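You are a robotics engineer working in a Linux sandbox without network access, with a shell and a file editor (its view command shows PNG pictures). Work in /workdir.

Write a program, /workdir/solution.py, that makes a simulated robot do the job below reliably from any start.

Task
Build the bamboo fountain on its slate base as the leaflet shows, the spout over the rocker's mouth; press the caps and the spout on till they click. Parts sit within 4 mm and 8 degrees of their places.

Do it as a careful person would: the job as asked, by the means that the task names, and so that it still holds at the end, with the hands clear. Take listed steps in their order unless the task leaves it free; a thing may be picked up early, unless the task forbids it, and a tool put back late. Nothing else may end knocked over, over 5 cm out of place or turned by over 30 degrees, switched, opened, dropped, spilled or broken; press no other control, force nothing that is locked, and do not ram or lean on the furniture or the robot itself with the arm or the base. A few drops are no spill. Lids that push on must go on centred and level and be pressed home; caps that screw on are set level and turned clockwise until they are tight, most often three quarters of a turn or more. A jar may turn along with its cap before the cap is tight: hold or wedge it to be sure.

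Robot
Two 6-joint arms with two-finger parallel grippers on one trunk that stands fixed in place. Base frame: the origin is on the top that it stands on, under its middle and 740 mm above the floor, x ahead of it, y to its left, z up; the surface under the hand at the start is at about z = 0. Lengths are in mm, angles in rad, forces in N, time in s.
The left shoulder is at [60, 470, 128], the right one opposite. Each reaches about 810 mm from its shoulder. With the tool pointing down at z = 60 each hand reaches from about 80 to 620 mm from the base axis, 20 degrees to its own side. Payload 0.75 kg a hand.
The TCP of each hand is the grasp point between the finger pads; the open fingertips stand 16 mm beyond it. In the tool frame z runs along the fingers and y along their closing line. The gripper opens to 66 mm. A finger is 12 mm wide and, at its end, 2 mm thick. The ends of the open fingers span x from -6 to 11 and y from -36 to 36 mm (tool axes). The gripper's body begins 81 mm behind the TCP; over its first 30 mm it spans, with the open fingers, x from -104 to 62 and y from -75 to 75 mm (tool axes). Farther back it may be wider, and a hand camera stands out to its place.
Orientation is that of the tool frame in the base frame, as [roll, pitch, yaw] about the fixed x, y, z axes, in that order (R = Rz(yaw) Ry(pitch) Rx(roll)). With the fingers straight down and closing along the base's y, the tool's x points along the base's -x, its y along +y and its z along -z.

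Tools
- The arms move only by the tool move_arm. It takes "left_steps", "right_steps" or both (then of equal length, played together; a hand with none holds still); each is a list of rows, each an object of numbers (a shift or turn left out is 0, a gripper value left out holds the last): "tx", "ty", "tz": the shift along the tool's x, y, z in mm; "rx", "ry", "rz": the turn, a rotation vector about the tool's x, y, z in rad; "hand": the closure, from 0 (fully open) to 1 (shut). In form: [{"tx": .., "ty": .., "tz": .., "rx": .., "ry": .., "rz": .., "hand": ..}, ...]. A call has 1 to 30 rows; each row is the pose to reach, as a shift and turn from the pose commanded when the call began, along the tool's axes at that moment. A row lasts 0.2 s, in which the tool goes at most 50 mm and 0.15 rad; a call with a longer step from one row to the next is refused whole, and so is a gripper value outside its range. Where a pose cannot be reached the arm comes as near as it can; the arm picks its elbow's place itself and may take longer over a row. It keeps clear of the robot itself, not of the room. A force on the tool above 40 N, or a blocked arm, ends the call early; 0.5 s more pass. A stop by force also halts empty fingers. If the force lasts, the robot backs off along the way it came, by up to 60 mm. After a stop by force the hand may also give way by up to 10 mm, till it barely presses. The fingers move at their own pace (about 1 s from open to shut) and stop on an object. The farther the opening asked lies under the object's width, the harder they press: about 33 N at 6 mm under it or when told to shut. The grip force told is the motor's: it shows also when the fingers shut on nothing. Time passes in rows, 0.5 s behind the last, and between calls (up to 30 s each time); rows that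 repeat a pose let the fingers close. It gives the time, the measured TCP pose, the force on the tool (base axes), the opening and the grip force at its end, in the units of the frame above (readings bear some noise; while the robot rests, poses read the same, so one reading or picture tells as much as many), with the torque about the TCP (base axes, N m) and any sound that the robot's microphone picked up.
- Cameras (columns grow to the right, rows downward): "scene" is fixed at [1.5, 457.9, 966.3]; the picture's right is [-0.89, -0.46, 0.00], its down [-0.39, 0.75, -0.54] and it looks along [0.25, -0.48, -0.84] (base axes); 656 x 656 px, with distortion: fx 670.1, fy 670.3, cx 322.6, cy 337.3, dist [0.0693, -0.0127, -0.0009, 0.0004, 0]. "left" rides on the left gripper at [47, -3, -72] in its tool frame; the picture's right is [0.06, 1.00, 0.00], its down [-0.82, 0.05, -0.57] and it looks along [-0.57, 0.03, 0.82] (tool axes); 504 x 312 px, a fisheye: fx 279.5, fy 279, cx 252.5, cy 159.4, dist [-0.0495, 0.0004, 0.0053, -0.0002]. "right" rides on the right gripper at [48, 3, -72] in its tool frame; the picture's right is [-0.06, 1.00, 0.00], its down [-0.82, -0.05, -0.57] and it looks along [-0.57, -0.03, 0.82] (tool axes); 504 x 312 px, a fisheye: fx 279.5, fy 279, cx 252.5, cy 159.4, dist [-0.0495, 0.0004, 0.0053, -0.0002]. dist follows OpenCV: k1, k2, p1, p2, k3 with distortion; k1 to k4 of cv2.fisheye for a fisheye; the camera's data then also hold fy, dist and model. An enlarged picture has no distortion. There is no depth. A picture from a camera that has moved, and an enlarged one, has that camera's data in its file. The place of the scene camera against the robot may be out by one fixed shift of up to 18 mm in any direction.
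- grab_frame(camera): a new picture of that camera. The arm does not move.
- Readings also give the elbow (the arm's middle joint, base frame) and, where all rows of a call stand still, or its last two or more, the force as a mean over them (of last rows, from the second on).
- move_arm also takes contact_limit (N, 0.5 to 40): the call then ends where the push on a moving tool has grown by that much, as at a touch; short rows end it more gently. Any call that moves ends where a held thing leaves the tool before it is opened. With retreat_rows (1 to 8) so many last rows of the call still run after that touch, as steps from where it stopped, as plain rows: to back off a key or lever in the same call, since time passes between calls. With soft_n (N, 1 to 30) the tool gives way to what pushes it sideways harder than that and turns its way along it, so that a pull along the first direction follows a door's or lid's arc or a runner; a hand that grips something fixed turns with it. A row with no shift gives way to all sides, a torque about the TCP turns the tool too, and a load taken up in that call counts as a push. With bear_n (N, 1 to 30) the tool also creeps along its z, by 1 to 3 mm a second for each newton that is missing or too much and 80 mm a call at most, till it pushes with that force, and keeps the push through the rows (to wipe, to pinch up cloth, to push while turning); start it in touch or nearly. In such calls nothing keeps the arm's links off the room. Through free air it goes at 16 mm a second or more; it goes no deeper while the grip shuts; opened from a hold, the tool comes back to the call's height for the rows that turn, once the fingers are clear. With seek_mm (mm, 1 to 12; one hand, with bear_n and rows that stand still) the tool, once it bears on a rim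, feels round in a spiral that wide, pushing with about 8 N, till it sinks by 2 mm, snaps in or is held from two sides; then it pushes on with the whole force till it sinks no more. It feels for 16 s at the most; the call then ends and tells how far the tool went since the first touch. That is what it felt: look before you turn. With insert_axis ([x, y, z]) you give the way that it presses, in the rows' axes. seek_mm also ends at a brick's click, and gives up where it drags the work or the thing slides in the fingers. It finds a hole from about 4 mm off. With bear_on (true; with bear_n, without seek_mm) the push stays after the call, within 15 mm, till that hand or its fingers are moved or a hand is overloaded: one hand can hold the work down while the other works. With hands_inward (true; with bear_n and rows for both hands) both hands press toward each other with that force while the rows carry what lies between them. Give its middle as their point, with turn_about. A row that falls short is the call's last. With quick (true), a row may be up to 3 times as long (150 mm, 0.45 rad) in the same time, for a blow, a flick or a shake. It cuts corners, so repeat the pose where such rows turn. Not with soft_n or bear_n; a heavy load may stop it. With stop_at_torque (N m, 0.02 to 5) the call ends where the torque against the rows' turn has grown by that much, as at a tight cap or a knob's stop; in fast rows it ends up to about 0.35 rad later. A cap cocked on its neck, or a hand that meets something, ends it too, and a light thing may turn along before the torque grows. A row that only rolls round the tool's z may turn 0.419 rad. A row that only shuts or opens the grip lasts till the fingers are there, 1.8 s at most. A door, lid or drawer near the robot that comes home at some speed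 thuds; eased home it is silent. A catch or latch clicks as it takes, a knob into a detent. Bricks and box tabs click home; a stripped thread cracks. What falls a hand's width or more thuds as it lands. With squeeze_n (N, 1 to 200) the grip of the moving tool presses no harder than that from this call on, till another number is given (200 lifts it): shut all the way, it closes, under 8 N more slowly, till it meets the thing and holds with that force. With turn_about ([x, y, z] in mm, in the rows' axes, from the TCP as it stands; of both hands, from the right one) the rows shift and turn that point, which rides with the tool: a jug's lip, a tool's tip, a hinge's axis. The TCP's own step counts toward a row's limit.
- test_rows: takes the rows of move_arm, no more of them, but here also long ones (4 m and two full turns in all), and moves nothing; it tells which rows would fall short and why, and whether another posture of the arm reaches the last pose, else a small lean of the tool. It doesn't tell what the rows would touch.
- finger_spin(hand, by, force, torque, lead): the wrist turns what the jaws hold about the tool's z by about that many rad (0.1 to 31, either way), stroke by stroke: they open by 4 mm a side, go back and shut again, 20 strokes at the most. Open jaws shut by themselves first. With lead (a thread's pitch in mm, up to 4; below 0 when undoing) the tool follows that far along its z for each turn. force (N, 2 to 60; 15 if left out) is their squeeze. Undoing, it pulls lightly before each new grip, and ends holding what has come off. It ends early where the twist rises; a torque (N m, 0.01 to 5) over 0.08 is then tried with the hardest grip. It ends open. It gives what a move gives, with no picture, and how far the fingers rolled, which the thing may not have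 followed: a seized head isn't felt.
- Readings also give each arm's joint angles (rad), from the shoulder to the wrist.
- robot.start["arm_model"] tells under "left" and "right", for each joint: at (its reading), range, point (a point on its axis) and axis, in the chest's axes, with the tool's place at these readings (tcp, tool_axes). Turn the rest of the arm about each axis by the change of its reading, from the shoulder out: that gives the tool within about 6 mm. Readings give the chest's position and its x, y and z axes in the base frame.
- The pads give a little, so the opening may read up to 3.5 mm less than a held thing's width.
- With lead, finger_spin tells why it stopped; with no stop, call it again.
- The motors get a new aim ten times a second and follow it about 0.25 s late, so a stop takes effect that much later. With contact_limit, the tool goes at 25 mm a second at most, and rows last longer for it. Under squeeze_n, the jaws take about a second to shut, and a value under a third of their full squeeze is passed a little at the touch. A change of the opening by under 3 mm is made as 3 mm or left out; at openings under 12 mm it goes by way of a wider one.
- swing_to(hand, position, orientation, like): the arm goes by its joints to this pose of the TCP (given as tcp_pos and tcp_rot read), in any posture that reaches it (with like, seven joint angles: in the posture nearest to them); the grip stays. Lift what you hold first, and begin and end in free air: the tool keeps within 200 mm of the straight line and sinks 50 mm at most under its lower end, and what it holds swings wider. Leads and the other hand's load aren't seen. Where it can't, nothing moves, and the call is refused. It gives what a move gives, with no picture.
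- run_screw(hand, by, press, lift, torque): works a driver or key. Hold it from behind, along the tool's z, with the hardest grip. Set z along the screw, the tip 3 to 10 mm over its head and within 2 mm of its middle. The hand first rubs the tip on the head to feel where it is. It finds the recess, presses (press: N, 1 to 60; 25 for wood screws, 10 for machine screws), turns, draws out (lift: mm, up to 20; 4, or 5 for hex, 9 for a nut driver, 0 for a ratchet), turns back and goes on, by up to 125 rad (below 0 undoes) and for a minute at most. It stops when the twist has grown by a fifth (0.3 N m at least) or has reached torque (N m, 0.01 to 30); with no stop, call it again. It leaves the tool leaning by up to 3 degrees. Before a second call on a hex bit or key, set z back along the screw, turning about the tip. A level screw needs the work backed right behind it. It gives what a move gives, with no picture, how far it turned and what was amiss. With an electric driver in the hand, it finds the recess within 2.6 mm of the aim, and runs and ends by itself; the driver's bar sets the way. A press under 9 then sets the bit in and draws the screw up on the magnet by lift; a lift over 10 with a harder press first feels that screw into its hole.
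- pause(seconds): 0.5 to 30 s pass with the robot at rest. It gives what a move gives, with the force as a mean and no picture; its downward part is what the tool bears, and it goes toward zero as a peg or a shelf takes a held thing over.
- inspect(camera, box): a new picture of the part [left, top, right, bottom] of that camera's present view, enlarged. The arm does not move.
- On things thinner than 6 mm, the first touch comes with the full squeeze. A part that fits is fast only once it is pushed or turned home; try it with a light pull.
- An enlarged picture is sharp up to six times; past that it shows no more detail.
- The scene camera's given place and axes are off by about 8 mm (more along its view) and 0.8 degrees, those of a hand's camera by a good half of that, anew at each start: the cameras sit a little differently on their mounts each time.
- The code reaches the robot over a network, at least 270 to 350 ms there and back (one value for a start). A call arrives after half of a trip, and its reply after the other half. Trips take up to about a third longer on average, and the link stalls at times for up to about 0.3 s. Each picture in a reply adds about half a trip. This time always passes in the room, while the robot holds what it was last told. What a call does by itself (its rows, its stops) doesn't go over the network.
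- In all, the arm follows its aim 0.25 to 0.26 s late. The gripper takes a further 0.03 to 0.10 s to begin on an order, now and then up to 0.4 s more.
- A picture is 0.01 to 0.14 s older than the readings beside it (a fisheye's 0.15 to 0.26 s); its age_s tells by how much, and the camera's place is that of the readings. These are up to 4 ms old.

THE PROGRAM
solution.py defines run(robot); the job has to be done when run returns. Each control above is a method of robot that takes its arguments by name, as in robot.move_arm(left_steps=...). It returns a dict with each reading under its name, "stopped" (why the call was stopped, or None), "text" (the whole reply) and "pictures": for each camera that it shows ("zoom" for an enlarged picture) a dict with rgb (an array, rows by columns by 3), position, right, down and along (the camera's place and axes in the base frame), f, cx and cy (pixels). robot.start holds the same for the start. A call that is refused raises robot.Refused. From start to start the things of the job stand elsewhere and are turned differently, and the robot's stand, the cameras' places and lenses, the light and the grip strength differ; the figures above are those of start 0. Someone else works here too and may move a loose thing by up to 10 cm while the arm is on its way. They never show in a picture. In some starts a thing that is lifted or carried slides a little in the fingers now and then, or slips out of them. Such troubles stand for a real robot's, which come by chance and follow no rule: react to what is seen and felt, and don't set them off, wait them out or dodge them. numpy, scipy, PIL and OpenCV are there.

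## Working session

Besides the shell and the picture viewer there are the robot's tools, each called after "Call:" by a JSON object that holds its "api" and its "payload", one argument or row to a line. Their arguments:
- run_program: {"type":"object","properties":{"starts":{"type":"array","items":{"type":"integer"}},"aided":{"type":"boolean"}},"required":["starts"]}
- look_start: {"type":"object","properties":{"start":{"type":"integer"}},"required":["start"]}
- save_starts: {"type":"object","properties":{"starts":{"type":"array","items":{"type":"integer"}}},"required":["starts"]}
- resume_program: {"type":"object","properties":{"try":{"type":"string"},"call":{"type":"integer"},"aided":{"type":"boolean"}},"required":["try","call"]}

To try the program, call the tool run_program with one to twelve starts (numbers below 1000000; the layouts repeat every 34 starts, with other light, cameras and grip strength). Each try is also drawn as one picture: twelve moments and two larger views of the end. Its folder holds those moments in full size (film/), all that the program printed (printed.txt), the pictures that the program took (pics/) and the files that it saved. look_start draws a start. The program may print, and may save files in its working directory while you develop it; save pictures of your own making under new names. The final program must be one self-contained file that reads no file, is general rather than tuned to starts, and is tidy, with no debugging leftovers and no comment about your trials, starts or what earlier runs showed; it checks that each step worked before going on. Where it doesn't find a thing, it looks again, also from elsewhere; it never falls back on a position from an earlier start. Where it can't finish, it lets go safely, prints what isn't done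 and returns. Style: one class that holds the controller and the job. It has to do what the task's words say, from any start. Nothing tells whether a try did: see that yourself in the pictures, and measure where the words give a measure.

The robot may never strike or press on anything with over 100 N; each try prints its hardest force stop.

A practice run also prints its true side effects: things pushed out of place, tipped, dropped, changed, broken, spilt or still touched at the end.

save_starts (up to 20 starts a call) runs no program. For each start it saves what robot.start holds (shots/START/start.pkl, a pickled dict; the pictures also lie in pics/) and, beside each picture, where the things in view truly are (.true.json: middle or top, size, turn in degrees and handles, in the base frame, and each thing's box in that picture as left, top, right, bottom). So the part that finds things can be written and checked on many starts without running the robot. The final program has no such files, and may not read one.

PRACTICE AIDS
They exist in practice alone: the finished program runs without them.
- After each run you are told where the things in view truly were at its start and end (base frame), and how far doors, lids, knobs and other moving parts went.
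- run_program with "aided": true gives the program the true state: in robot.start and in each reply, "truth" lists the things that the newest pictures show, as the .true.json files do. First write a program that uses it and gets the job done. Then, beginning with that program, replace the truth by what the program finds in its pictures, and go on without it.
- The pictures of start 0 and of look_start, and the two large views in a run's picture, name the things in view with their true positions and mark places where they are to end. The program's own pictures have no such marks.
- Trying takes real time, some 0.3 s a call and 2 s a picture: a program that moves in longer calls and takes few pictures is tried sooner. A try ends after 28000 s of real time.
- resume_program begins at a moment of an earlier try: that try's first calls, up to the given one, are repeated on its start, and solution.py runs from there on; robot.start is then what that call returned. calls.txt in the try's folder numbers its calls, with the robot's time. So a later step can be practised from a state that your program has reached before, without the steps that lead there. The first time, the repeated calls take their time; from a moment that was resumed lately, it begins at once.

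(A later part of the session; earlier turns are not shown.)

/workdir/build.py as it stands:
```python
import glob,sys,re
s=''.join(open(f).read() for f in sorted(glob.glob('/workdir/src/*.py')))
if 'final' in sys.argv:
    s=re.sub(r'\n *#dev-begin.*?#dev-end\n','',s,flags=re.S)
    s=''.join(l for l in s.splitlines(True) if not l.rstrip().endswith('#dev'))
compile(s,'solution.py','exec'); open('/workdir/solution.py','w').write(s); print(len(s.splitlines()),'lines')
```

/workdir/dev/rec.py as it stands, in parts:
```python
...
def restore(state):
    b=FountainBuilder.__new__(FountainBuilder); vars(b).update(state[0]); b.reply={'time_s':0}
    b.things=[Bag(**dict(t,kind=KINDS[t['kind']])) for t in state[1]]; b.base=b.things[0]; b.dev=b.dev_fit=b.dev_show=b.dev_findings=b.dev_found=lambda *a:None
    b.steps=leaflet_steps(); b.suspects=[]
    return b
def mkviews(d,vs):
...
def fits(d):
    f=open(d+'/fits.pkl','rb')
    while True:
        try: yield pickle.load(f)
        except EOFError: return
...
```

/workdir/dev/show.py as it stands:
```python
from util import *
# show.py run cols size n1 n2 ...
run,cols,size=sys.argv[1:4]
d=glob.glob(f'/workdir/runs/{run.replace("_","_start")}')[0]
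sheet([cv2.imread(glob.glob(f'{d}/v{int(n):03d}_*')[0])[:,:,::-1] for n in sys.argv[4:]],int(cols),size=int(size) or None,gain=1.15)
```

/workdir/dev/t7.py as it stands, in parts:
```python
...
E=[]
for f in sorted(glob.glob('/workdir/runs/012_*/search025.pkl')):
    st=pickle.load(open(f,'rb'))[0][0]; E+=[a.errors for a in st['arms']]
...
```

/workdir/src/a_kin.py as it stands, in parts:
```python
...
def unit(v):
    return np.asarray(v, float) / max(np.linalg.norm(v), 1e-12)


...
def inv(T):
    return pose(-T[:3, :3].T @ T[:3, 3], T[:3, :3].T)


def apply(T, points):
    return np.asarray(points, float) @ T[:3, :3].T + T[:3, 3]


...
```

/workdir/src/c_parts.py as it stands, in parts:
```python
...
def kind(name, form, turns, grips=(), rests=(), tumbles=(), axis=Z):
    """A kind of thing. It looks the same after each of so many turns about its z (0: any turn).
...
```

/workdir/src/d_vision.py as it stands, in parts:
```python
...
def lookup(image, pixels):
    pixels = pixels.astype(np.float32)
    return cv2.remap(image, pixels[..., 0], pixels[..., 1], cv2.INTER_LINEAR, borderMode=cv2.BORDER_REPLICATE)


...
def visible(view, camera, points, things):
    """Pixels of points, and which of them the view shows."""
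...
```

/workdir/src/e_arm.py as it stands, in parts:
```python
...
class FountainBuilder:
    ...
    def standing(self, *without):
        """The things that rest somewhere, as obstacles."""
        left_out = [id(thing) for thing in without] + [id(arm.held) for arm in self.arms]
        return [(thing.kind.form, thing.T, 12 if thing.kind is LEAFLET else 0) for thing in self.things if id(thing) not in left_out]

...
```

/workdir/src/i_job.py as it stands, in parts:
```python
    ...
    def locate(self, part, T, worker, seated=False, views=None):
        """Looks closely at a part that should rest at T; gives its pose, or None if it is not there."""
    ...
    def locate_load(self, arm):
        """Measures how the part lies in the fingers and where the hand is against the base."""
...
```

View /workdir/tmp/a.png

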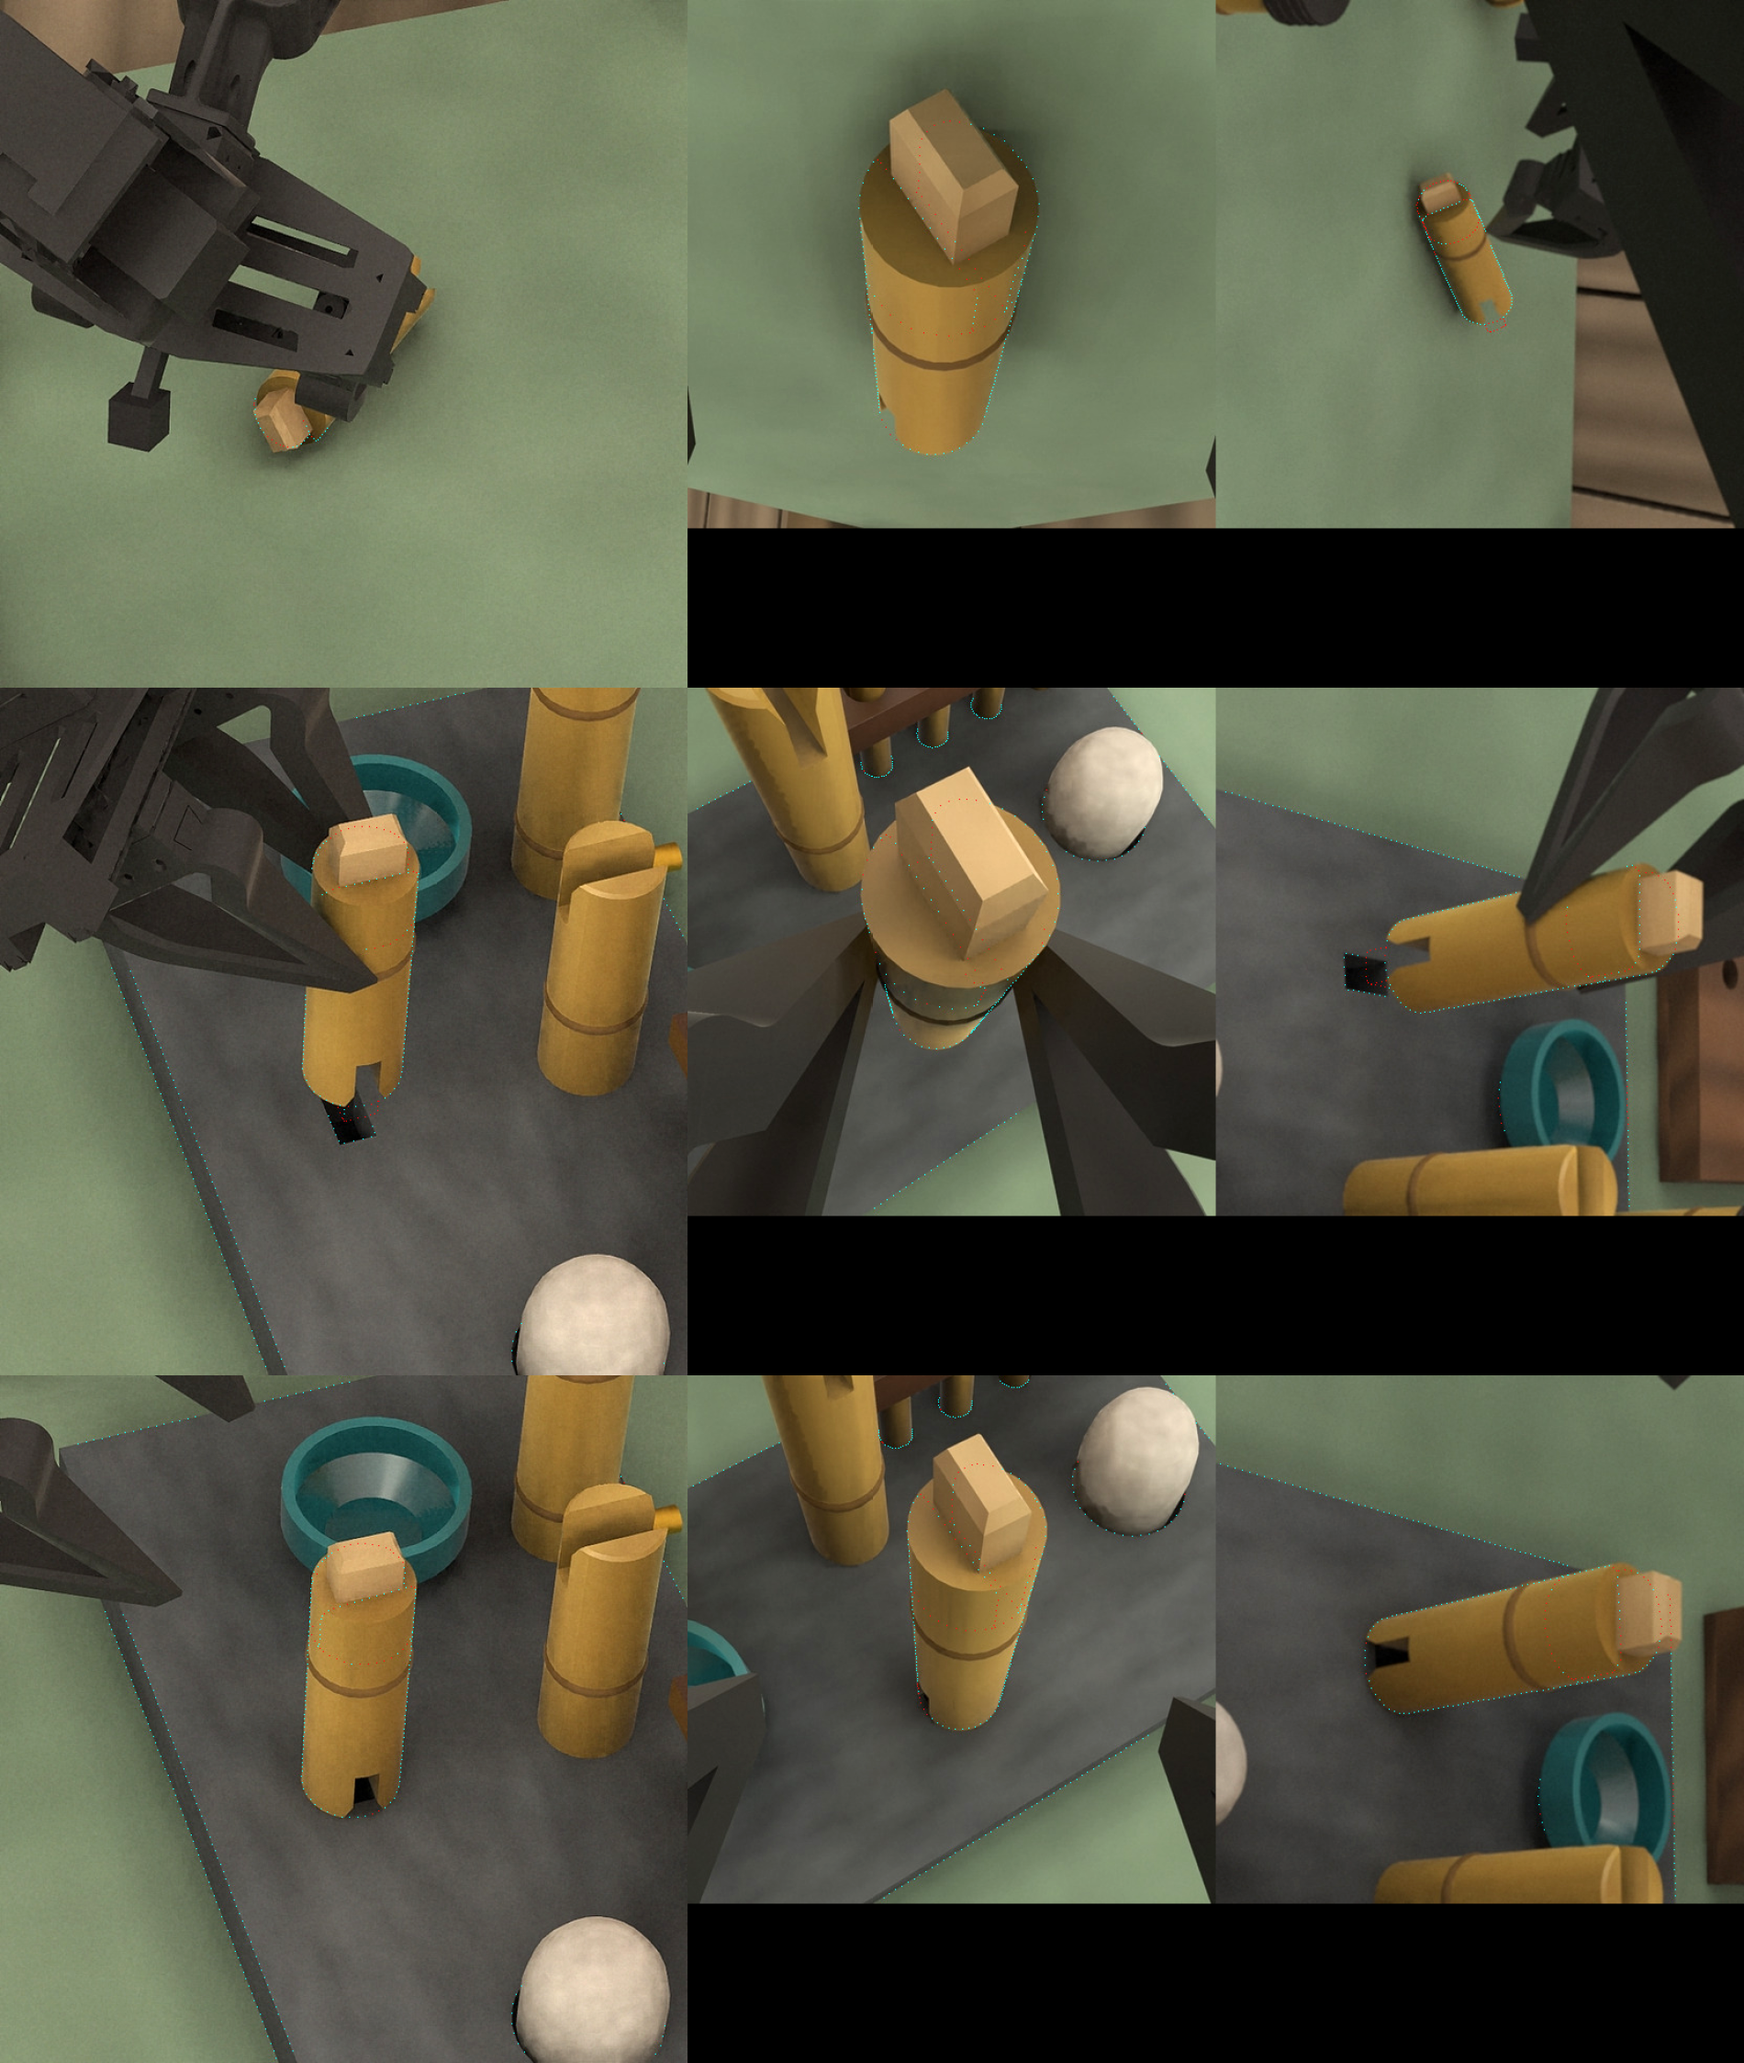

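```bash
cd /workdir && grep -h "found post" runs/014_start*/log.txt | cut -c1-150; grep -E "post" runs/014_start16/log.txt | cut -c1-200
```

```text
[ 307.3 c  40] found post [187.3  88.9  13.5] z [-0.71 -0.71  0.  ] fill 0.95 match 0.98 shown 2.0
[ 307.3 c  40] found post [423.9 341.6  13.6] z [0.06 1.   0.  ] fill 0.92 match 0.92 shown 2.52
[ 306.0 c  47] found post [109.   82.6  13.8] z [-0.97 -0.23  0.  ] fill 0.89 match 0.94 shown 3.77
[ 306.0 c  47] found post [ 75.9 243.1  13.8] z [ 0.97  0.26 -0.  ] fill 0.85 match 0.82 shown 2.93
[ 320.9 c  43] found post [195.3 194.6  51.4] z [0. 0. 1.] fill 0.94 match 0.96 shown 2.51
[ 320.9 c  43] found post [420.4 441.1  13.5] z [0.99 0.14 0.  ] fill 0.93 match 0.9 shown 4.0
[ 316.4 c  38] found post [490.1  -9.7  13.4] z [-0.76  0.65  0.01] fill 0.93 match 0.88 shown 2.98
[ 316.4 c  38] found post [433.  295.4  13.3] z [ 0.78 -0.63  0.  ] fill 0.95 match 0.84 shown 3.55
[ 370.8 c  45] found post [438.6 518.1  13.7] z [ 0.95 -0.32 -0.  ] fill 0.97 match 0.93 shown 2.82
[ 370.8 c  45] found post [493.6  97.2  13.6] z [-0.38  0.93  0.  ] fill 0.94 match 0.91 shown 2.0
[ 326.5 c  41] found post [111.  200.   14.3] z [-0.24  0.97  0.  ] fill 0.93 match 0.93 shown 2.94
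[ 326.5 c  41] found post [367.5 440.8  14.5] z [-0.49  0.87  0.  ] fill 0.94 match 0.9 shown 2.57
[ 999.4 c  85] found post [388.6 394.3  14. ] z [-0.48  0.88  0.  ] fill 0.93 match 0.93 shown 2.0
[ 306.9 c  42] found post [502.6 164.4  13.4] z [-0.45  0.89  0.  ] fill 0.93 match 0.92 shown 3.46
[ 306.9 c  42] found post [363.3 105.4  35.6] z [-0.01  1.   -0.  ] fill 0.87 match 0.79 shown 2.34
[ 315.4 c  44] found post [218.7 377.   13.5] z [ 0.32 -0.95 -0.  ] fill 0.95 match 0.93 shown 3.98
[ 315.4 c  44] found post [513.2 529.7  12.6] z [-0.23 -0.97  0.  ] fill 0.95 match 0.86 shown 3.53
[ 315.0 c  46] found post [452.7 259.2  13.7] z [-0.4  -0.92 -0.  ] fill 0.95 match 0.93 shown 3.67
[ 315.0 c  46] found post [276.5 466.8  13.8] z [0.78 0.63 0.01] fill 0.94 match 0.94 shown 2.05
[ 306.0 c  47] found post [109.   82.6  13.8] z [-0.97 -0.23  0.  ] fill 0.89 match 0.94 shown 3.77
[ 306.0 c  47] found post [ 75.9 243.1  13.8] z [ 0.97  0.26 -0.  ] fill 0.85 match 0.82 shown 2.93
[ 965.4 c  92] PLAN post left [424. 395.  14.] cost 4.33 pad [ 0.  0. 72.] z [-0.252 -0.067 -0.965] [ 0.136  0.22  -0.966] 46 46
[ 989.8 c  93]   v088 locate post 0.99/155 0.96/301 0.96/93 1.00/157 strain 1.77
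[ 997.6 c  93]   gripped post 26.5 of 28 33.0 [[-1.1, 0.8, 0.8], [-0.4, 0.7, -0.5]]
[1008.4 c  94]   v089 load post 0.97/61 0.89/228 0.93/100 0.71/47 strain 2.72
[1011.7 c  94]   v090 load post 1.00/59 0.86/228 0.98/102 0.76/64 strain 2.23
[1024.1 c  95]   v091 locate post 0.87/177 0.92/296 0.86/140 0.86/99 strain 3.04
[1024.1 c  95] RESULT post [-344.837  121.467   13.966] [1.238 0.136] False
[1024.1 c 102] PLAN post left [ 87. 228.  14.] cost 6.66 pad [ 0.  0. 72.] z [-0.472 -0.18  -0.863] [-0.224  0.448 -0.865] 46 46
[1044.7 c 104]   v092 locate post 0.90/104 0.96/175 0.50/257 0.00/0 strain 2.19
[1044.7 c 112] PLAN post left [365. 597.  14.] cost 6.81 pad [ 0.  0. 72.] z [ 0.038 -0.13  -0.991] [ 0.33  -0.059 -0.942] 46 37
[1066.1 c 114]   v093 locate post 0.92/104 0.83/245 0.50/257 0.00/0 strain 1.56
[1075.2 c 115]   gripped post 26.5 of 28 33.0 [[0.5, 0.2, 0.9], [0.1, -0.5, -0.5]]
[1089.2 c 116]   v094 load post 0.73/65 0.82/175 0.80/97 0.00/0 strain 3.32
[1094.3 c 118]   v095 load post 0.78/76 0.81/173 0.81/97 0.00/0 strain 2.75
[1094.3 c 118] SETBACK the post has shifted in the fingers
[1105.2 c 124] PLAN post left [170. 300.  14.] cost 7.24 pad [ 0.623  0.297 74.653] z [ 0.433 -0.084 -0.897] [-0.151  0.081 -0.985] None 46.0
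[1117.9 c 127]   v096 load post 0.73/67 0.81/177 0.81/148 1.00/120 strain 3.88
[1122.7 c 128]   v097 load post 0.76/74 0.80/176 0.70/137 1.00/120 strain 1.97
[1136.3 c 130]   v098 locate post 0.77/193 0.86/247 0.68/204 1.00/120 strain 2.24
[1136.3 c 130] RESULT post [-248.275 -130.212   14.127] [2.078 0.04 ] False
[1136.3 c 138] PLAN post right [267.  46.   7.] cost 3.92 pad [ 0.  0. 72.] z [ 0.336  0.631 -0.699] [-0.002  0.707 -0.707] 46 46
[1161.0 c 140]   v099 locate post 0.00/0 0.73/261 0.79/167 0.00/0 strain 1.51
[1161.0 c 147] PLAN post right [267.  46.   7.] cost 4.34 pad [ 0.  0. 72.] z [ 0.334  0.625 -0.705] [ 0.181  0.684 -0.707] 46 46
[1173.5 c 149]   v100 locate post 0.00/0 0.74/259 0.80/174 0.00/0 strain 1.36
[1182.8 c 150]   gripped post 26.1 of 28 33.6 [[0.4, 1.5, -0.6], [0.4, 0.7, -1.6]]
[1194.6 c 152]   v101 load post 0.51/22 0.72/201 0.70/127 0.96/339 strain 1.82
[1194.6 c 152] SETBACK the post has shifted in the fingers
[1201.8 c 159] PLAN post right [126. 294.  14.] cost 7.68 pad [ 2.526 -1.008 74.558] z [ 0.183  0.679 -0.711] [ 0.04   0.715 -0.698] None 45.6
[1219.0 c 161]   v102 load post 0.27/37 0.74/197 0.78/127 0.00/0 strain 2.16
[1225.0 c 163]   v103 load post 0.43/58 0.74/190 0.82/128 0.00/0 strain 1.11
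[1237.2 c 165]   v104 locate post 0.67/153 0.81/266 0.82/167 1.00/30 strain 2.37
[1237.2 c 165] RESULT post [-243.763 -180.609   14.004] [4.684 0.367] False
[1237.2 c 172] PLAN post right [267.  46.   7.] cost 4.76 pad [ 0.  0. 50.] z [ 0.042  0.71  -0.703] [-0.002  0.707 -0.707] 46 46
[1251.5 c 174]   v105 locate post 0.72/68 0.77/259 0.87/154 0.00/0 strain 2.85
[1266.3 c 174]   gripped post 26.5 of 28 33.3 [[1.6, 0.3, 0.7], [-0.1, 1.3, -1.1], [-1.0, 0.0, -2.6], [-0.4, -1.4, -3.9], [-0.6, -1.6, -4.2], [0.6, 1.7, 3.2], [0.2, -0.1, 0.6]]
[1278.7 c 177]   v106 load post 0.44/62 0.70/197 0.60/143 0.96/417 strain 2.21
[1289.4 c 180]   v107 load post 0.37/54 0.82/186 0.56/143 0.96/423 strain 2.96
[1289.4 c 180] SETBACK the post has shifted in the fingers
[1296.8 c 186] PLAN post right [ 581. -266.   14.] cost 6.7 pad [ 0.852 -0.179 50.182] z [-0.003  0.695 -0.719] [ 0.397  0.608 -0.688] None 46.0
[1318.4 c 188]   v108 load post 1.00/8 0.43/202 0.57/145 0.00/0 strain 4.49
[1327.0 c 190]   v109 load post 1.00/7 0.64/180 0.61/143 0.00/0 strain 1.82
[1331.8 c 191]   v110 load post 0.00/0 0.74/106 0.68/126 0.00/0 strain 4.7
[1331.8 c 191] SETBACK the post has shifted in the fingers
[1337.7 c 198] PLAN post right [267.  46.   7.] cost 4.32 pad [ 1.382  0.034 49.3  ] z [ 0.473  0.526 -0.707] [-0.023  0.71  -0.704] None 46.0
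[1358.0 c 201]   v111 load post 0.46/62 0.70/198 0.68/128 0.96/426 strain 1.95
[1364.6 c 204]   v112 load post 0.55/64 0.71/200 0.66/132 0.96/434 strain 1.34
[1373.5 c 206]   v113 load post 0.50/60 0.73/202 0.62/130 0.96/443 strain 0.99
[1385.2 c 209]   v114 load post 0.79/31 0.82/167 0.64/126 0.97/385 strain 1.3
[1395.5 c 211]   v115 locate post 0.71/88 0.82/211 0.86/160 0.97/415 strain 1.59
[1395.5 c 211] RESULT post [  3.794 -36.468   8.626] [2.109 0.18 ] False
[1407.8 c 212]   v116 locate post 0.00/0 0.84/208 0.82/198 0.80/66 strain 1.35
[1407.8 c 212] RESULT post [  3.954 -36.563   8.374] [1.87  0.099] False
[1407.8 c 212] PLAN post left final cost 0.45 pad [ 0.  0. 72.] z [ 0.    -0.002 -1.   ] [ 0.  0. -1.] 46 46
[1423.6 c 214]   v117 locate post 0.86/193 0.88/138 0.86/210 0.98/575 strain 3.07
[1432.4 c 215]   gripped post 26.5 of 28 33.1 [[0.4, 0.0, 0.9], [0.7, -0.3, -1.3]]
[1438.3 c 217]   v118 load post 0.76/131 0.56/127 0.71/166 0.92/447 strain 2.55
[1444.9 c 220]   v119 load post 0.78/131 0.52/126 0.71/153 0.94/435 strain 3.19
[1450.4 c 223]   v120 load post 0.78/128 0.56/126 0.73/162 0.93/443 strain 2.64
[1461.9 c 225]   v121 load post 1.00/83 0.56/86 0.89/115 0.93/410 strain 2.67
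[1471.8 c 226]   v122 locate post 0.83/193 0.86/135 0.80/223 0.93/444 strain 3.47
[1471.8 c 226] RESULT post [ 6.055 36.189  8.496] [2.002 0.04 ] False
[1471.8 c 227] PLAN post left final cost 1.03 pad [ 0.  0. 72.] z [-0.426 -0.564 -0.708] [ 0.683  0.185 -0.707] 46 46
[1485.4 c 228]   v123 locate post 0.90/193 0.88/189 0.89/234 0.86/99 strain 2.15
[1496.1 c 228]   gripped post 26.1 of 28 33.1 [[-0.8, -0.5, 0.3], [-0.8, -1.1, -0.2], [-1.0, 0.9, 0.0], [0.0, 0.7, 1.1]]
[1506.3 c 228]   v124 load post 1.00/96 0.88/141 0.95/195 0.94/489 strain 1.45
[1510.7 c 229]   v125 load post 0.98/99 0.90/144 0.97/195 0.94/524 strain 1.18
[1519.7 c 229]   v126 load post 0.97/72 0.91/142 0.96/166 0.93/452 strain 1.04
[1526.6 c 229]   v127 locate post 1.00/150 0.96/194 0.97/202 0.94/528 strain 1.55
[1526.6 c 229] RESULT post [  5.278 -35.665   7.413] [0.546 0.002] False
```

```bash
cd /workdir/dev && ls ../runs/014_start7/search* ../runs/014_start16/search*; export OMP_NUM_THREADS=1; python rec.py $(ls ../runs/014_start7/search* | head -1) post 2>&1 | grep post;  python rec.py $(ls ../runs/014_start16/search* | head -1) post 2>&1 | grep post; nproc; free -g
```

```text
../runs/014_start16/search025.pkl
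../runs/014_start16/search130.pkl
../runs/014_start7/search025.pkl
../runs/014_start7/search026.pkl
FOUND post         [503. 164.  13.][-0.45  0.89  0.  ] fill 0.93 match 0.92 shown 3.5 worth 177
FOUND post         [363. 105.  36.][-0.01  1.   -0.  ] fill 0.87 match 0.79 shown 2.3 worth 113
post         [503. 164.  13.][-0.45  0.89  0.  ] fill 0.93 match 0.92 shown 3.5 worth 177
post         [502. 164.  13.][-0.45  0.89  0.  ] fill 0.93 match 0.86 shown 3.5 worth 154
post         [502. 165.  13.][-0.45  0.89  0.  ] fill 0.93 match 0.86 shown 3.5 worth 152
post         [503. 164.  14.][-0.45  0.89  0.  ] fill 0.93 match 0.84 shown 3.4 worth 148
post         [503. 164.  14.][-0.45  0.89  0.  ] fill 0.93 match 0.84 shown 3.4 worth 147
post         [503. 164.  14.][-0.45  0.89  0.  ] fill 0.93 match 0.84 shown 3.5 worth 147
post         [ 488. -276.   19.][ 0.03  1.   -0.01] fill 0.98 match 0.75 shown 3.2 worth 130
post         [ 488. -271.   20.][-0.03 -1.    0.  ] fill 0.97 match 0.73 shown 3.3 worth 122
post         [501. 167.  14.][ 0.45 -0.89  0.  ] fill 0.91 match 0.78 shown 3.5 worth 120
post         [501. 167.  14.][ 0.45 -0.89 -0.  ] fill 0.91 match 0.76 shown 3.5 worth 117
post         [ 489. -275.   18.][ 0.03  1.   -0.01] fill 0.98 match 0.71 shown 3.3 worth 117
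post         [502. 165.  14.][ 0.45 -0.89 -0.  ] fill 0.91 match 0.76 shown 3.4 worth 115
FOUND post         [109.  83.  14.][-0.97 -0.23  0.  ] fill 0.89 match 0.94 shown 3.8 worth 164
FOUND post         [ 76. 243.  14.][ 0.97  0.26 -0.  ] fill 0.85 match 0.82 shown 2.9 worth 116
post         [109.  83.  14.][-0.97 -0.23  0.  ] fill 0.89 match 0.94 shown 3.8 worth 164
post         [94. 79. 14.][0.97 0.23 0.01] fill 0.86 match 0.85 shown 3.5 worth 127
post         [ 399. -178.   15.][0.1  1.   0.01] fill 0.94 match 0.81 shown 1.1 worth 126
post         [95. 79. 14.][0.97 0.23 0.  ] fill 0.87 match 0.83 shown 3.5 worth 124
post         [ 399. -177.   15.][-0.11 -0.99  0.01] fill 0.92 match 0.80 shown 1.2 worth 122
post         [95. 79. 14.][0.97 0.23 0.  ] fill 0.87 match 0.81 shown 3.5 worth 118
post         [ 76. 243.  14.][ 0.97  0.26 -0.  ] fill 0.85 match 0.82 shown 2.9 worth 116
post         [ 76. 242.  15.][ 0.96  0.27 -0.  ] fill 0.86 match 0.81 shown 2.6 worth 114
post         [ 84. 245.  13.][-0.97 -0.26  0.01] fill 0.87 match 0.78 shown 2.8 worth 110
post         [96. 79. 14.][ 0.97  0.23 -0.  ] fill 0.87 match 0.78 shown 3.5 worth 109
post         [ 76. 243.  14.][0.96 0.26 0.  ] fill 0.84 match 0.81 shown 2.9 worth 108
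post         [98. 79. 14.][-0.97 -0.22 -0.  ] fill 0.86 match 0.79 shown 3.6 worth 108
1
               total        used        free      shared  buff/cache   available
Mem:               3           0           3           0           0           3
Swap:              0           0           0
```

```bash
cd /workdir/dev && python show.py 014_16 1 1500 88 91 92 93 94
```

```text
(no output)
```

View /workdir/tmp/a.png

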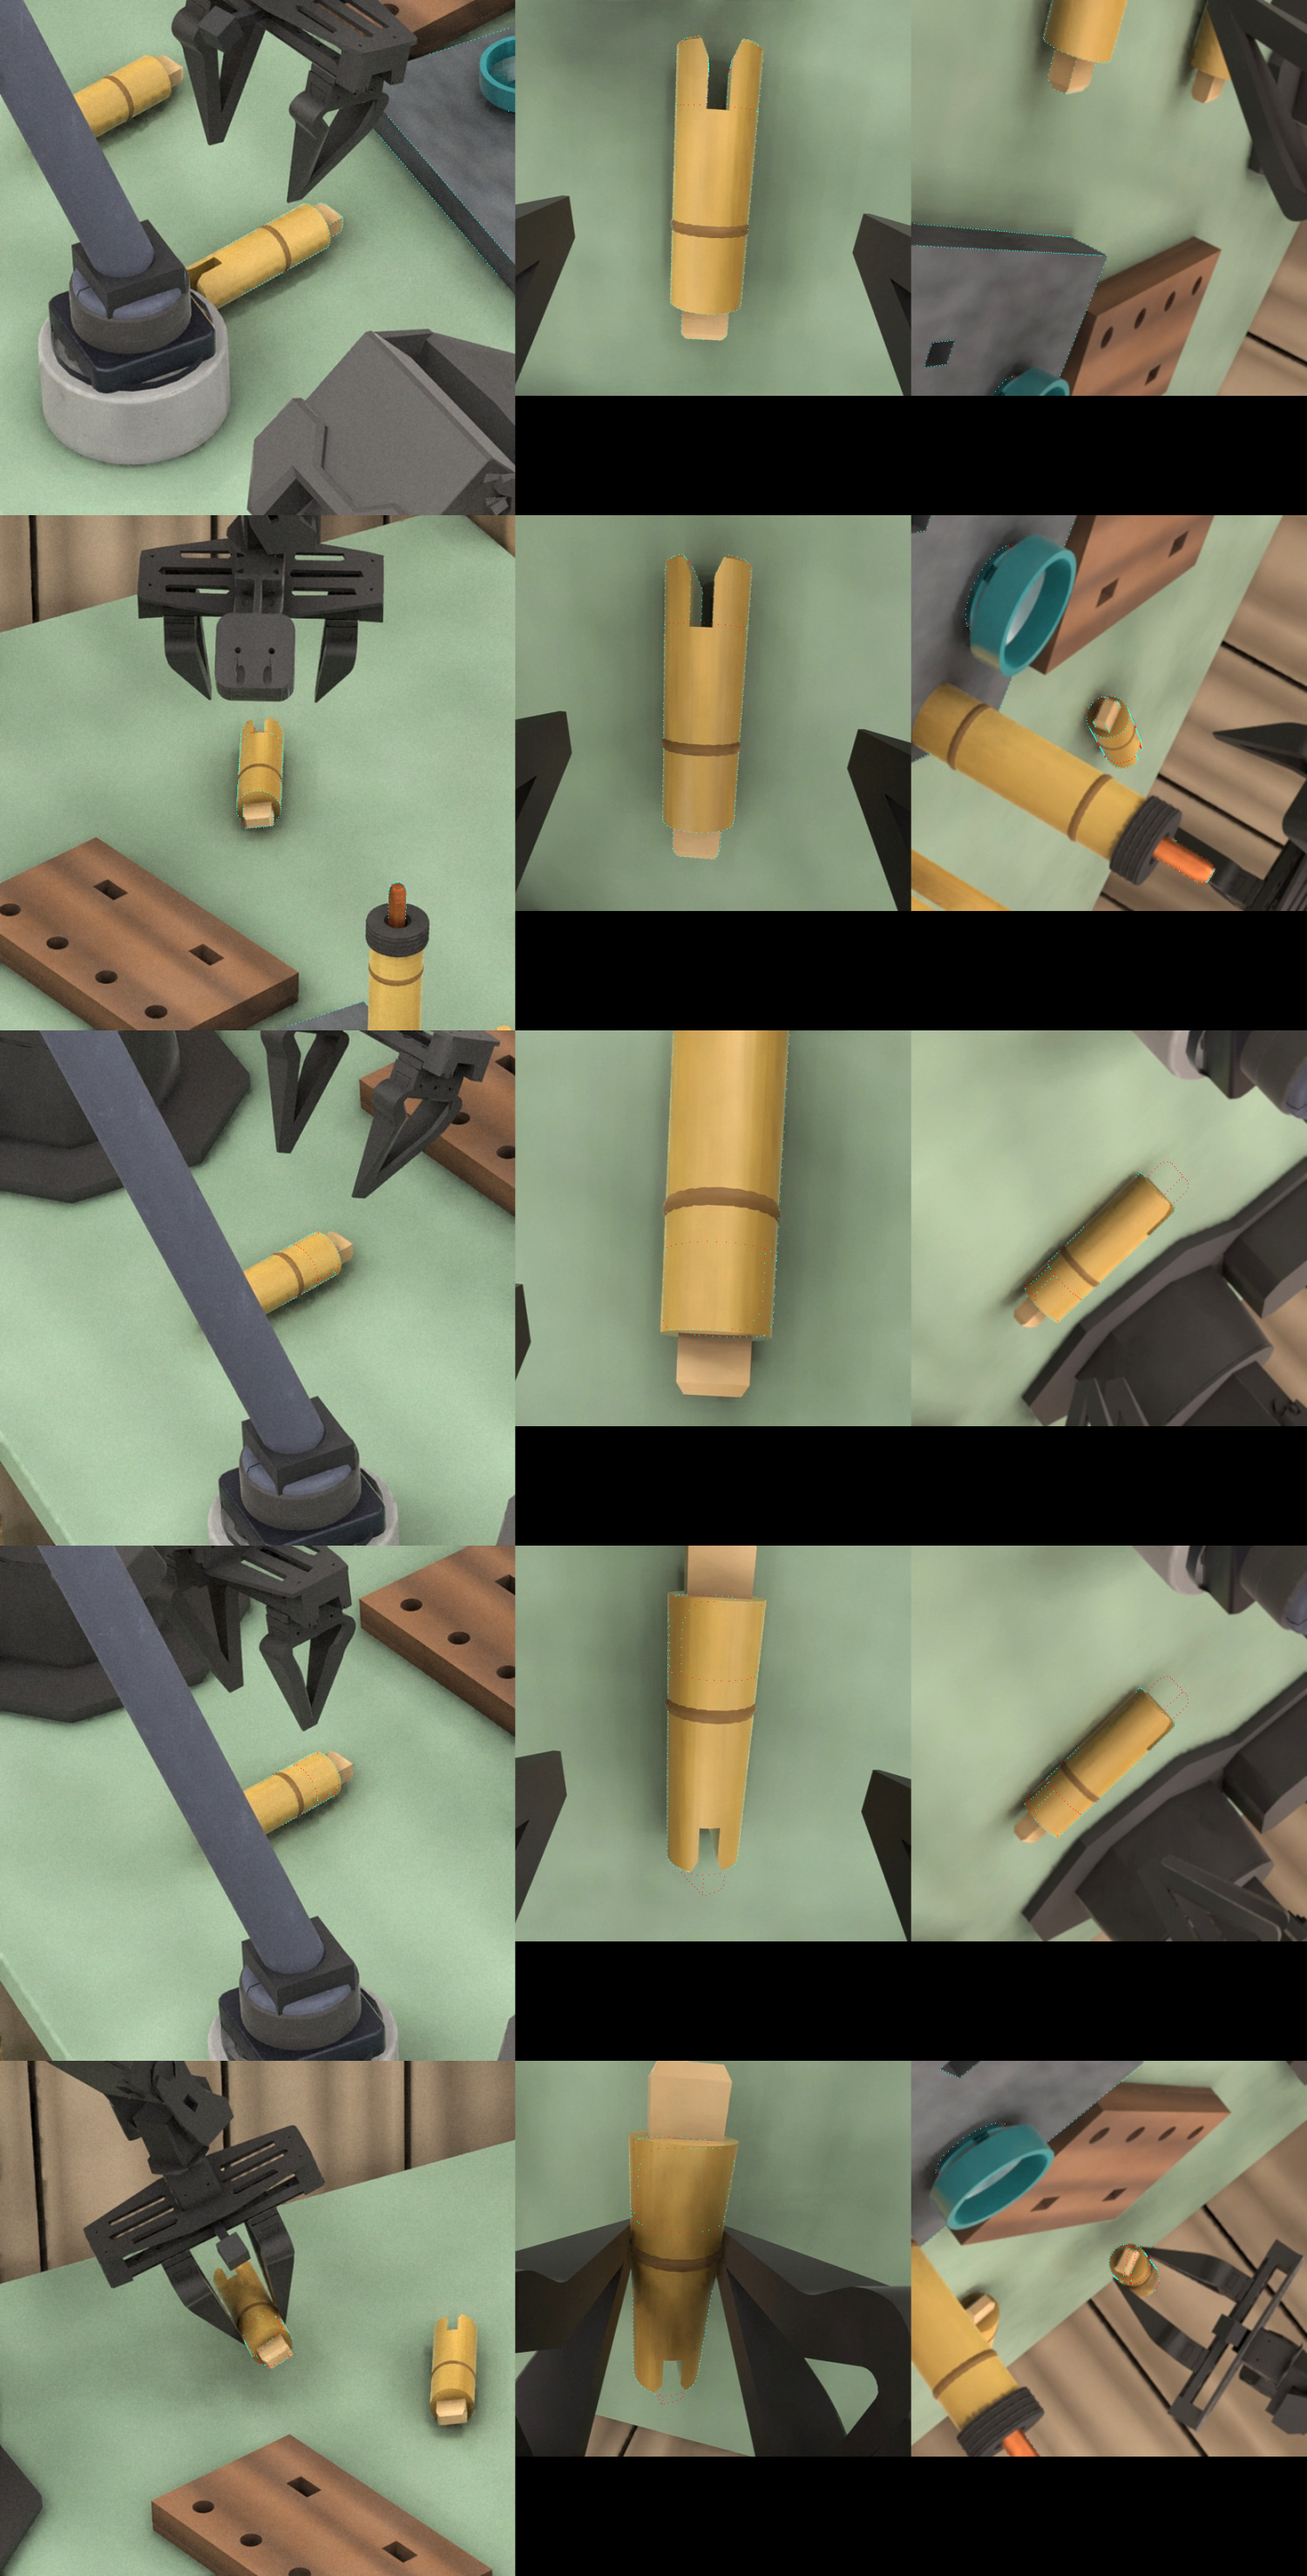

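```bash
cd /workdir/dev && cat ed.py && cat > refit.py <<'EOF'
from rec import *
def replay(d,e):
    """re-runs one recorded close fit; returns builder, part, views, result"""
    b=restore(e['state']); part=b.things[e['part']]; w=e['worker']
    for a,h in zip(b.arms,e['held']): a.held=part if h else None
    views=mkviews(d,e['views']); out=[]
    b.close_views=lambda *a,**k:views
    b.dev_show=lambda name,vs,result,pairs=None: out.append(result)
    if e['who']=='locate': ok=b.locate(part,e['T'],w,e['seated'],views) is not None
    else: ok=b.locate_load(w)
    out[0].ok=ok
    return b,part,views,out[0]
def entries(pattern,names):
    for d in sorted(glob.glob('/workdir/runs/'+pattern)):
        if os.path.exists(d+'/fits.pkl'):
            for e in fits(d):
                if any(n in e['state'][1][e['part']]['kind'] for n in names): yield d,e
EOF
cat > t1.py <<'EOF'
from refit import *
np.set_printoptions(precision=2,suppress=True,linewidth=200)
name=sys.argv[1]; R=float(sys.argv[2]); zs=np.arange(float(sys.argv[3]),float(sys.argv[4]),0.5); P=[]
for d,e in entries('014_start[4-9]',[name]):
    if e['who']!='locate': continue
    b,part,views,r=replay(d,e)
    if r.match<0.9: continue
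    ax=part.kind.axis
    for v,(cam,T) in zip(views,r.poses):
        eye=apply(inv(T),cam[:3,3]); n=unit(eye-ax*(eye@ax))
        pts=apply(T,n*R+zs[:,None]*ax)
        px,sh=visible(v,cam,pts,b.standing(part))
        if sh.mean()>0.98 and abs(unit(eye)@ax)<0.75: 
            p=lookup(v.tones,px[None])[0][:,0]; P.append(p/np.median(p))
print(len(P)); m=np.median(P,0)
print([(z,round(float(v),2)) for z,v in zip(zs.tolist(),m) if v<0.9])
EOF
export OMP_NUM_THREADS=1; time python t1.py post 14 18 80; python t1.py rocker 15 -50 100;  python t1.py column 15 3 97
```

```text
import glob
def rep(a,b,n=1):
    hits=[f for f in sorted(glob.glob('/workdir/src/*.py')) if a in open(f).read()]
    assert len(hits)==1,(hits,a)
    s=open(hits[0]).read(); assert n==0 or s.count(a)==n,(s.count(a),a); open(hits[0],'w').write(s.replace(a,b))
def func(name,new):
    """replace a whole function or method"""
    import re
    for f in sorted(glob.glob('/workdir/src/*.py')):
        L=open(f).read().split('\n')
        for i,l in enumerate(L):
            m=re.match(r'( *)def %s\('%name,l)
            if m and len(m[1])==len(new.lstrip('\n'))-len(new.lstrip()) or m and not new:
                j=i+1
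                while j<len(L) and (not L[j].strip() or L[j].startswith(m[1]+' ')): j+=1
                while not L[j-1].strip(): j-=1
                if not new:
                    while not L[i-1].strip(): i-=1
                open(f,'w').write('\n'.join(L[:i]+(new.strip('\n').split('\n') if new else [])+L[j:])); return
    raise KeyError(name)
43
[(18.0, 0.63), (18.5, 0.64), (19.0, 0.67), (19.5, 0.66), (20.0, 0.68), (20.5, 0.7), (21.0, 0.7), (21.5, 0.7), (22.0, 0.72), (22.5, 0.73), (23.0, 0.73), (23.5, 0.75), (24.0, 0.75), (24.5, 0.76), (25.0, 0.76), (25.5, 0.77), (26.0, 0.79), (26.5, 0.79), (27.0, 0.8), (27.5, 0.81), (28.0, 0.81), (28.5, 0.81), (29.0, 0.81), (29.5, 0.82), (30.0, 0.82), (30.5, 0.82), (31.0, 0.82), (31.5, 0.82), (32.0, 0.83), (32.5, 0.84), (33.0, 0.84), (33.5, 0.84), (34.0, 0.85), (34.5, 0.86), (35.0, 0.86), (35.5, 0.87), (36.0, 0.87), (36.5, 0.87), (37.0, 0.88), (37.5, 0.89), (38.0, 0.89), (38.5, 0.9), (42.5, 0.83), (43.0, 0.64), (43.5, 0.46), (44.0, 0.46), (44.5, 0.49), (45.0, 0.48), (45.5, 0.54), (46.0, 0.6), (46.5, 0.67), (47.0, 0.88)]
6
[(-50.0, 0.56), (-49.5, 0.59), (-49.0, 0.65), (-48.5, 0.75), (-48.0, 0.84), (-24.0, 0.9), (-23.5, 0.89), (-23.0, 0.89), (-22.5, 0.9), (-21.5, 0.89), (-21.0, 0.86), (-20.5, 0.82), (-20.0, 0.67), (-19.5, 0.48), (-19.0, 0.42), (-18.5, 0.37), (-18.0, 0.35), (-17.5, 0.35), (-17.0, 0.35), (-16.5, 0.38), (-16.0, 0.52), (-15.5, 0.7), (-15.0, 0.75), (-14.5, 0.75), (-14.0, 0.75), (-13.5, 0.76), (-13.0, 0.77), (-12.5, 0.78), (-12.0, 0.77), (-11.5, 0.76), (-11.0, 0.75), (-10.5, 0.75), (-10.0, 0.75), (-9.5, 0.75), (-9.0, 0.75), (-8.5, 0.74), (-8.0, 0.74), (-7.5, 0.74), (-7.0, 0.75), (-6.5, 0.76), (-6.0, 0.77), (-5.5, 0.77), (-5.0, 0.77), (-4.5, 0.77), (-4.0, 0.78), (-3.5, 0.8), (-3.0, 0.8), (-2.5, 0.81), (-2.0, 0.82), (-1.5,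 0.83), (-1.0, 0.82), (-0.5, 0.81), (0.0, 0.81), (0.5, 0.81), (1.0, 0.8), (1.5, 0.81), (2.0, 0.82), (2.5, 0.83), (3.0, 0.84), (3.5, 0.84), (4.0, 0.84), (4.5, 0.85), (5.0, 0.85), (5.5, 0.85), (6.0, 0.86), (6.5, 0.87), (7.0, 0.88), (7.5, 0.88), (8.0, 0.89), (8.5, 0.9), (83.0, 0.78), (83.5, 0.58), (84.0, 0.46), (84.5, 0.45), (85.0, 0.46), (85.5, 0.48), (86.0, 0.5), (86.5, 0.67)]
18
[(3.0, 0.46), (3.5, 0.47), (4.0, 0.49), (4.5, 0.51), (5.0, 0.52), (5.5, 0.53), (6.0, 0.54), (6.5, 0.56), (7.0, 0.56), (7.5, 0.57), (8.0, 0.58), (8.5, 0.59), (9.0, 0.61), (9.5, 0.62), (10.0, 0.62), (10.5, 0.62), (11.0, 0.64), (11.5, 0.64), (12.0, 0.65), (12.5, 0.65), (13.0, 0.66), (13.5, 0.66), (14.0, 0.65), (14.5, 0.67), (15.0, 0.67), (15.5, 0.67), (16.0, 0.66), (16.5, 0.66), (17.0, 0.66), (17.5, 0.61), (18.0, 0.45), (18.5, 0.3), (19.0, 0.28), (19.5, 0.31), (20.0, 0.35), (20.5, 0.39), (21.0, 0.44), (21.5, 0.51), (22.0, 0.68), (22.5, 0.77), (23.0, 0.79), (23.5, 0.79), (24.0, 0.79), (24.5, 0.8), (25.0, 0.8), (25.5, 0.8), (26.0, 0.81), (26.5, 0.8), (27.0, 0.8), (27.5, 0.81), (28.0, 0.82), (28.5, 0.82), (29.0, 0.82), (29.5, 0.83), (30.0, 0.84), (30.5, 0.83), (31.0, 0.85), (31.5, 0.87), (32.0, 0.89), (32.5, 0.89), (78.0, 0.69), (78.5, 0.46), (79.0, 0.41), (79.5, 0.42), (80.0, 0.46), (80.5, 0.55), (81.0, 0.58), (81.5, 0.65), (82.0, 0.88)]
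real	0m24.058s
user	0m23.598s
sys	0m0.154s
```

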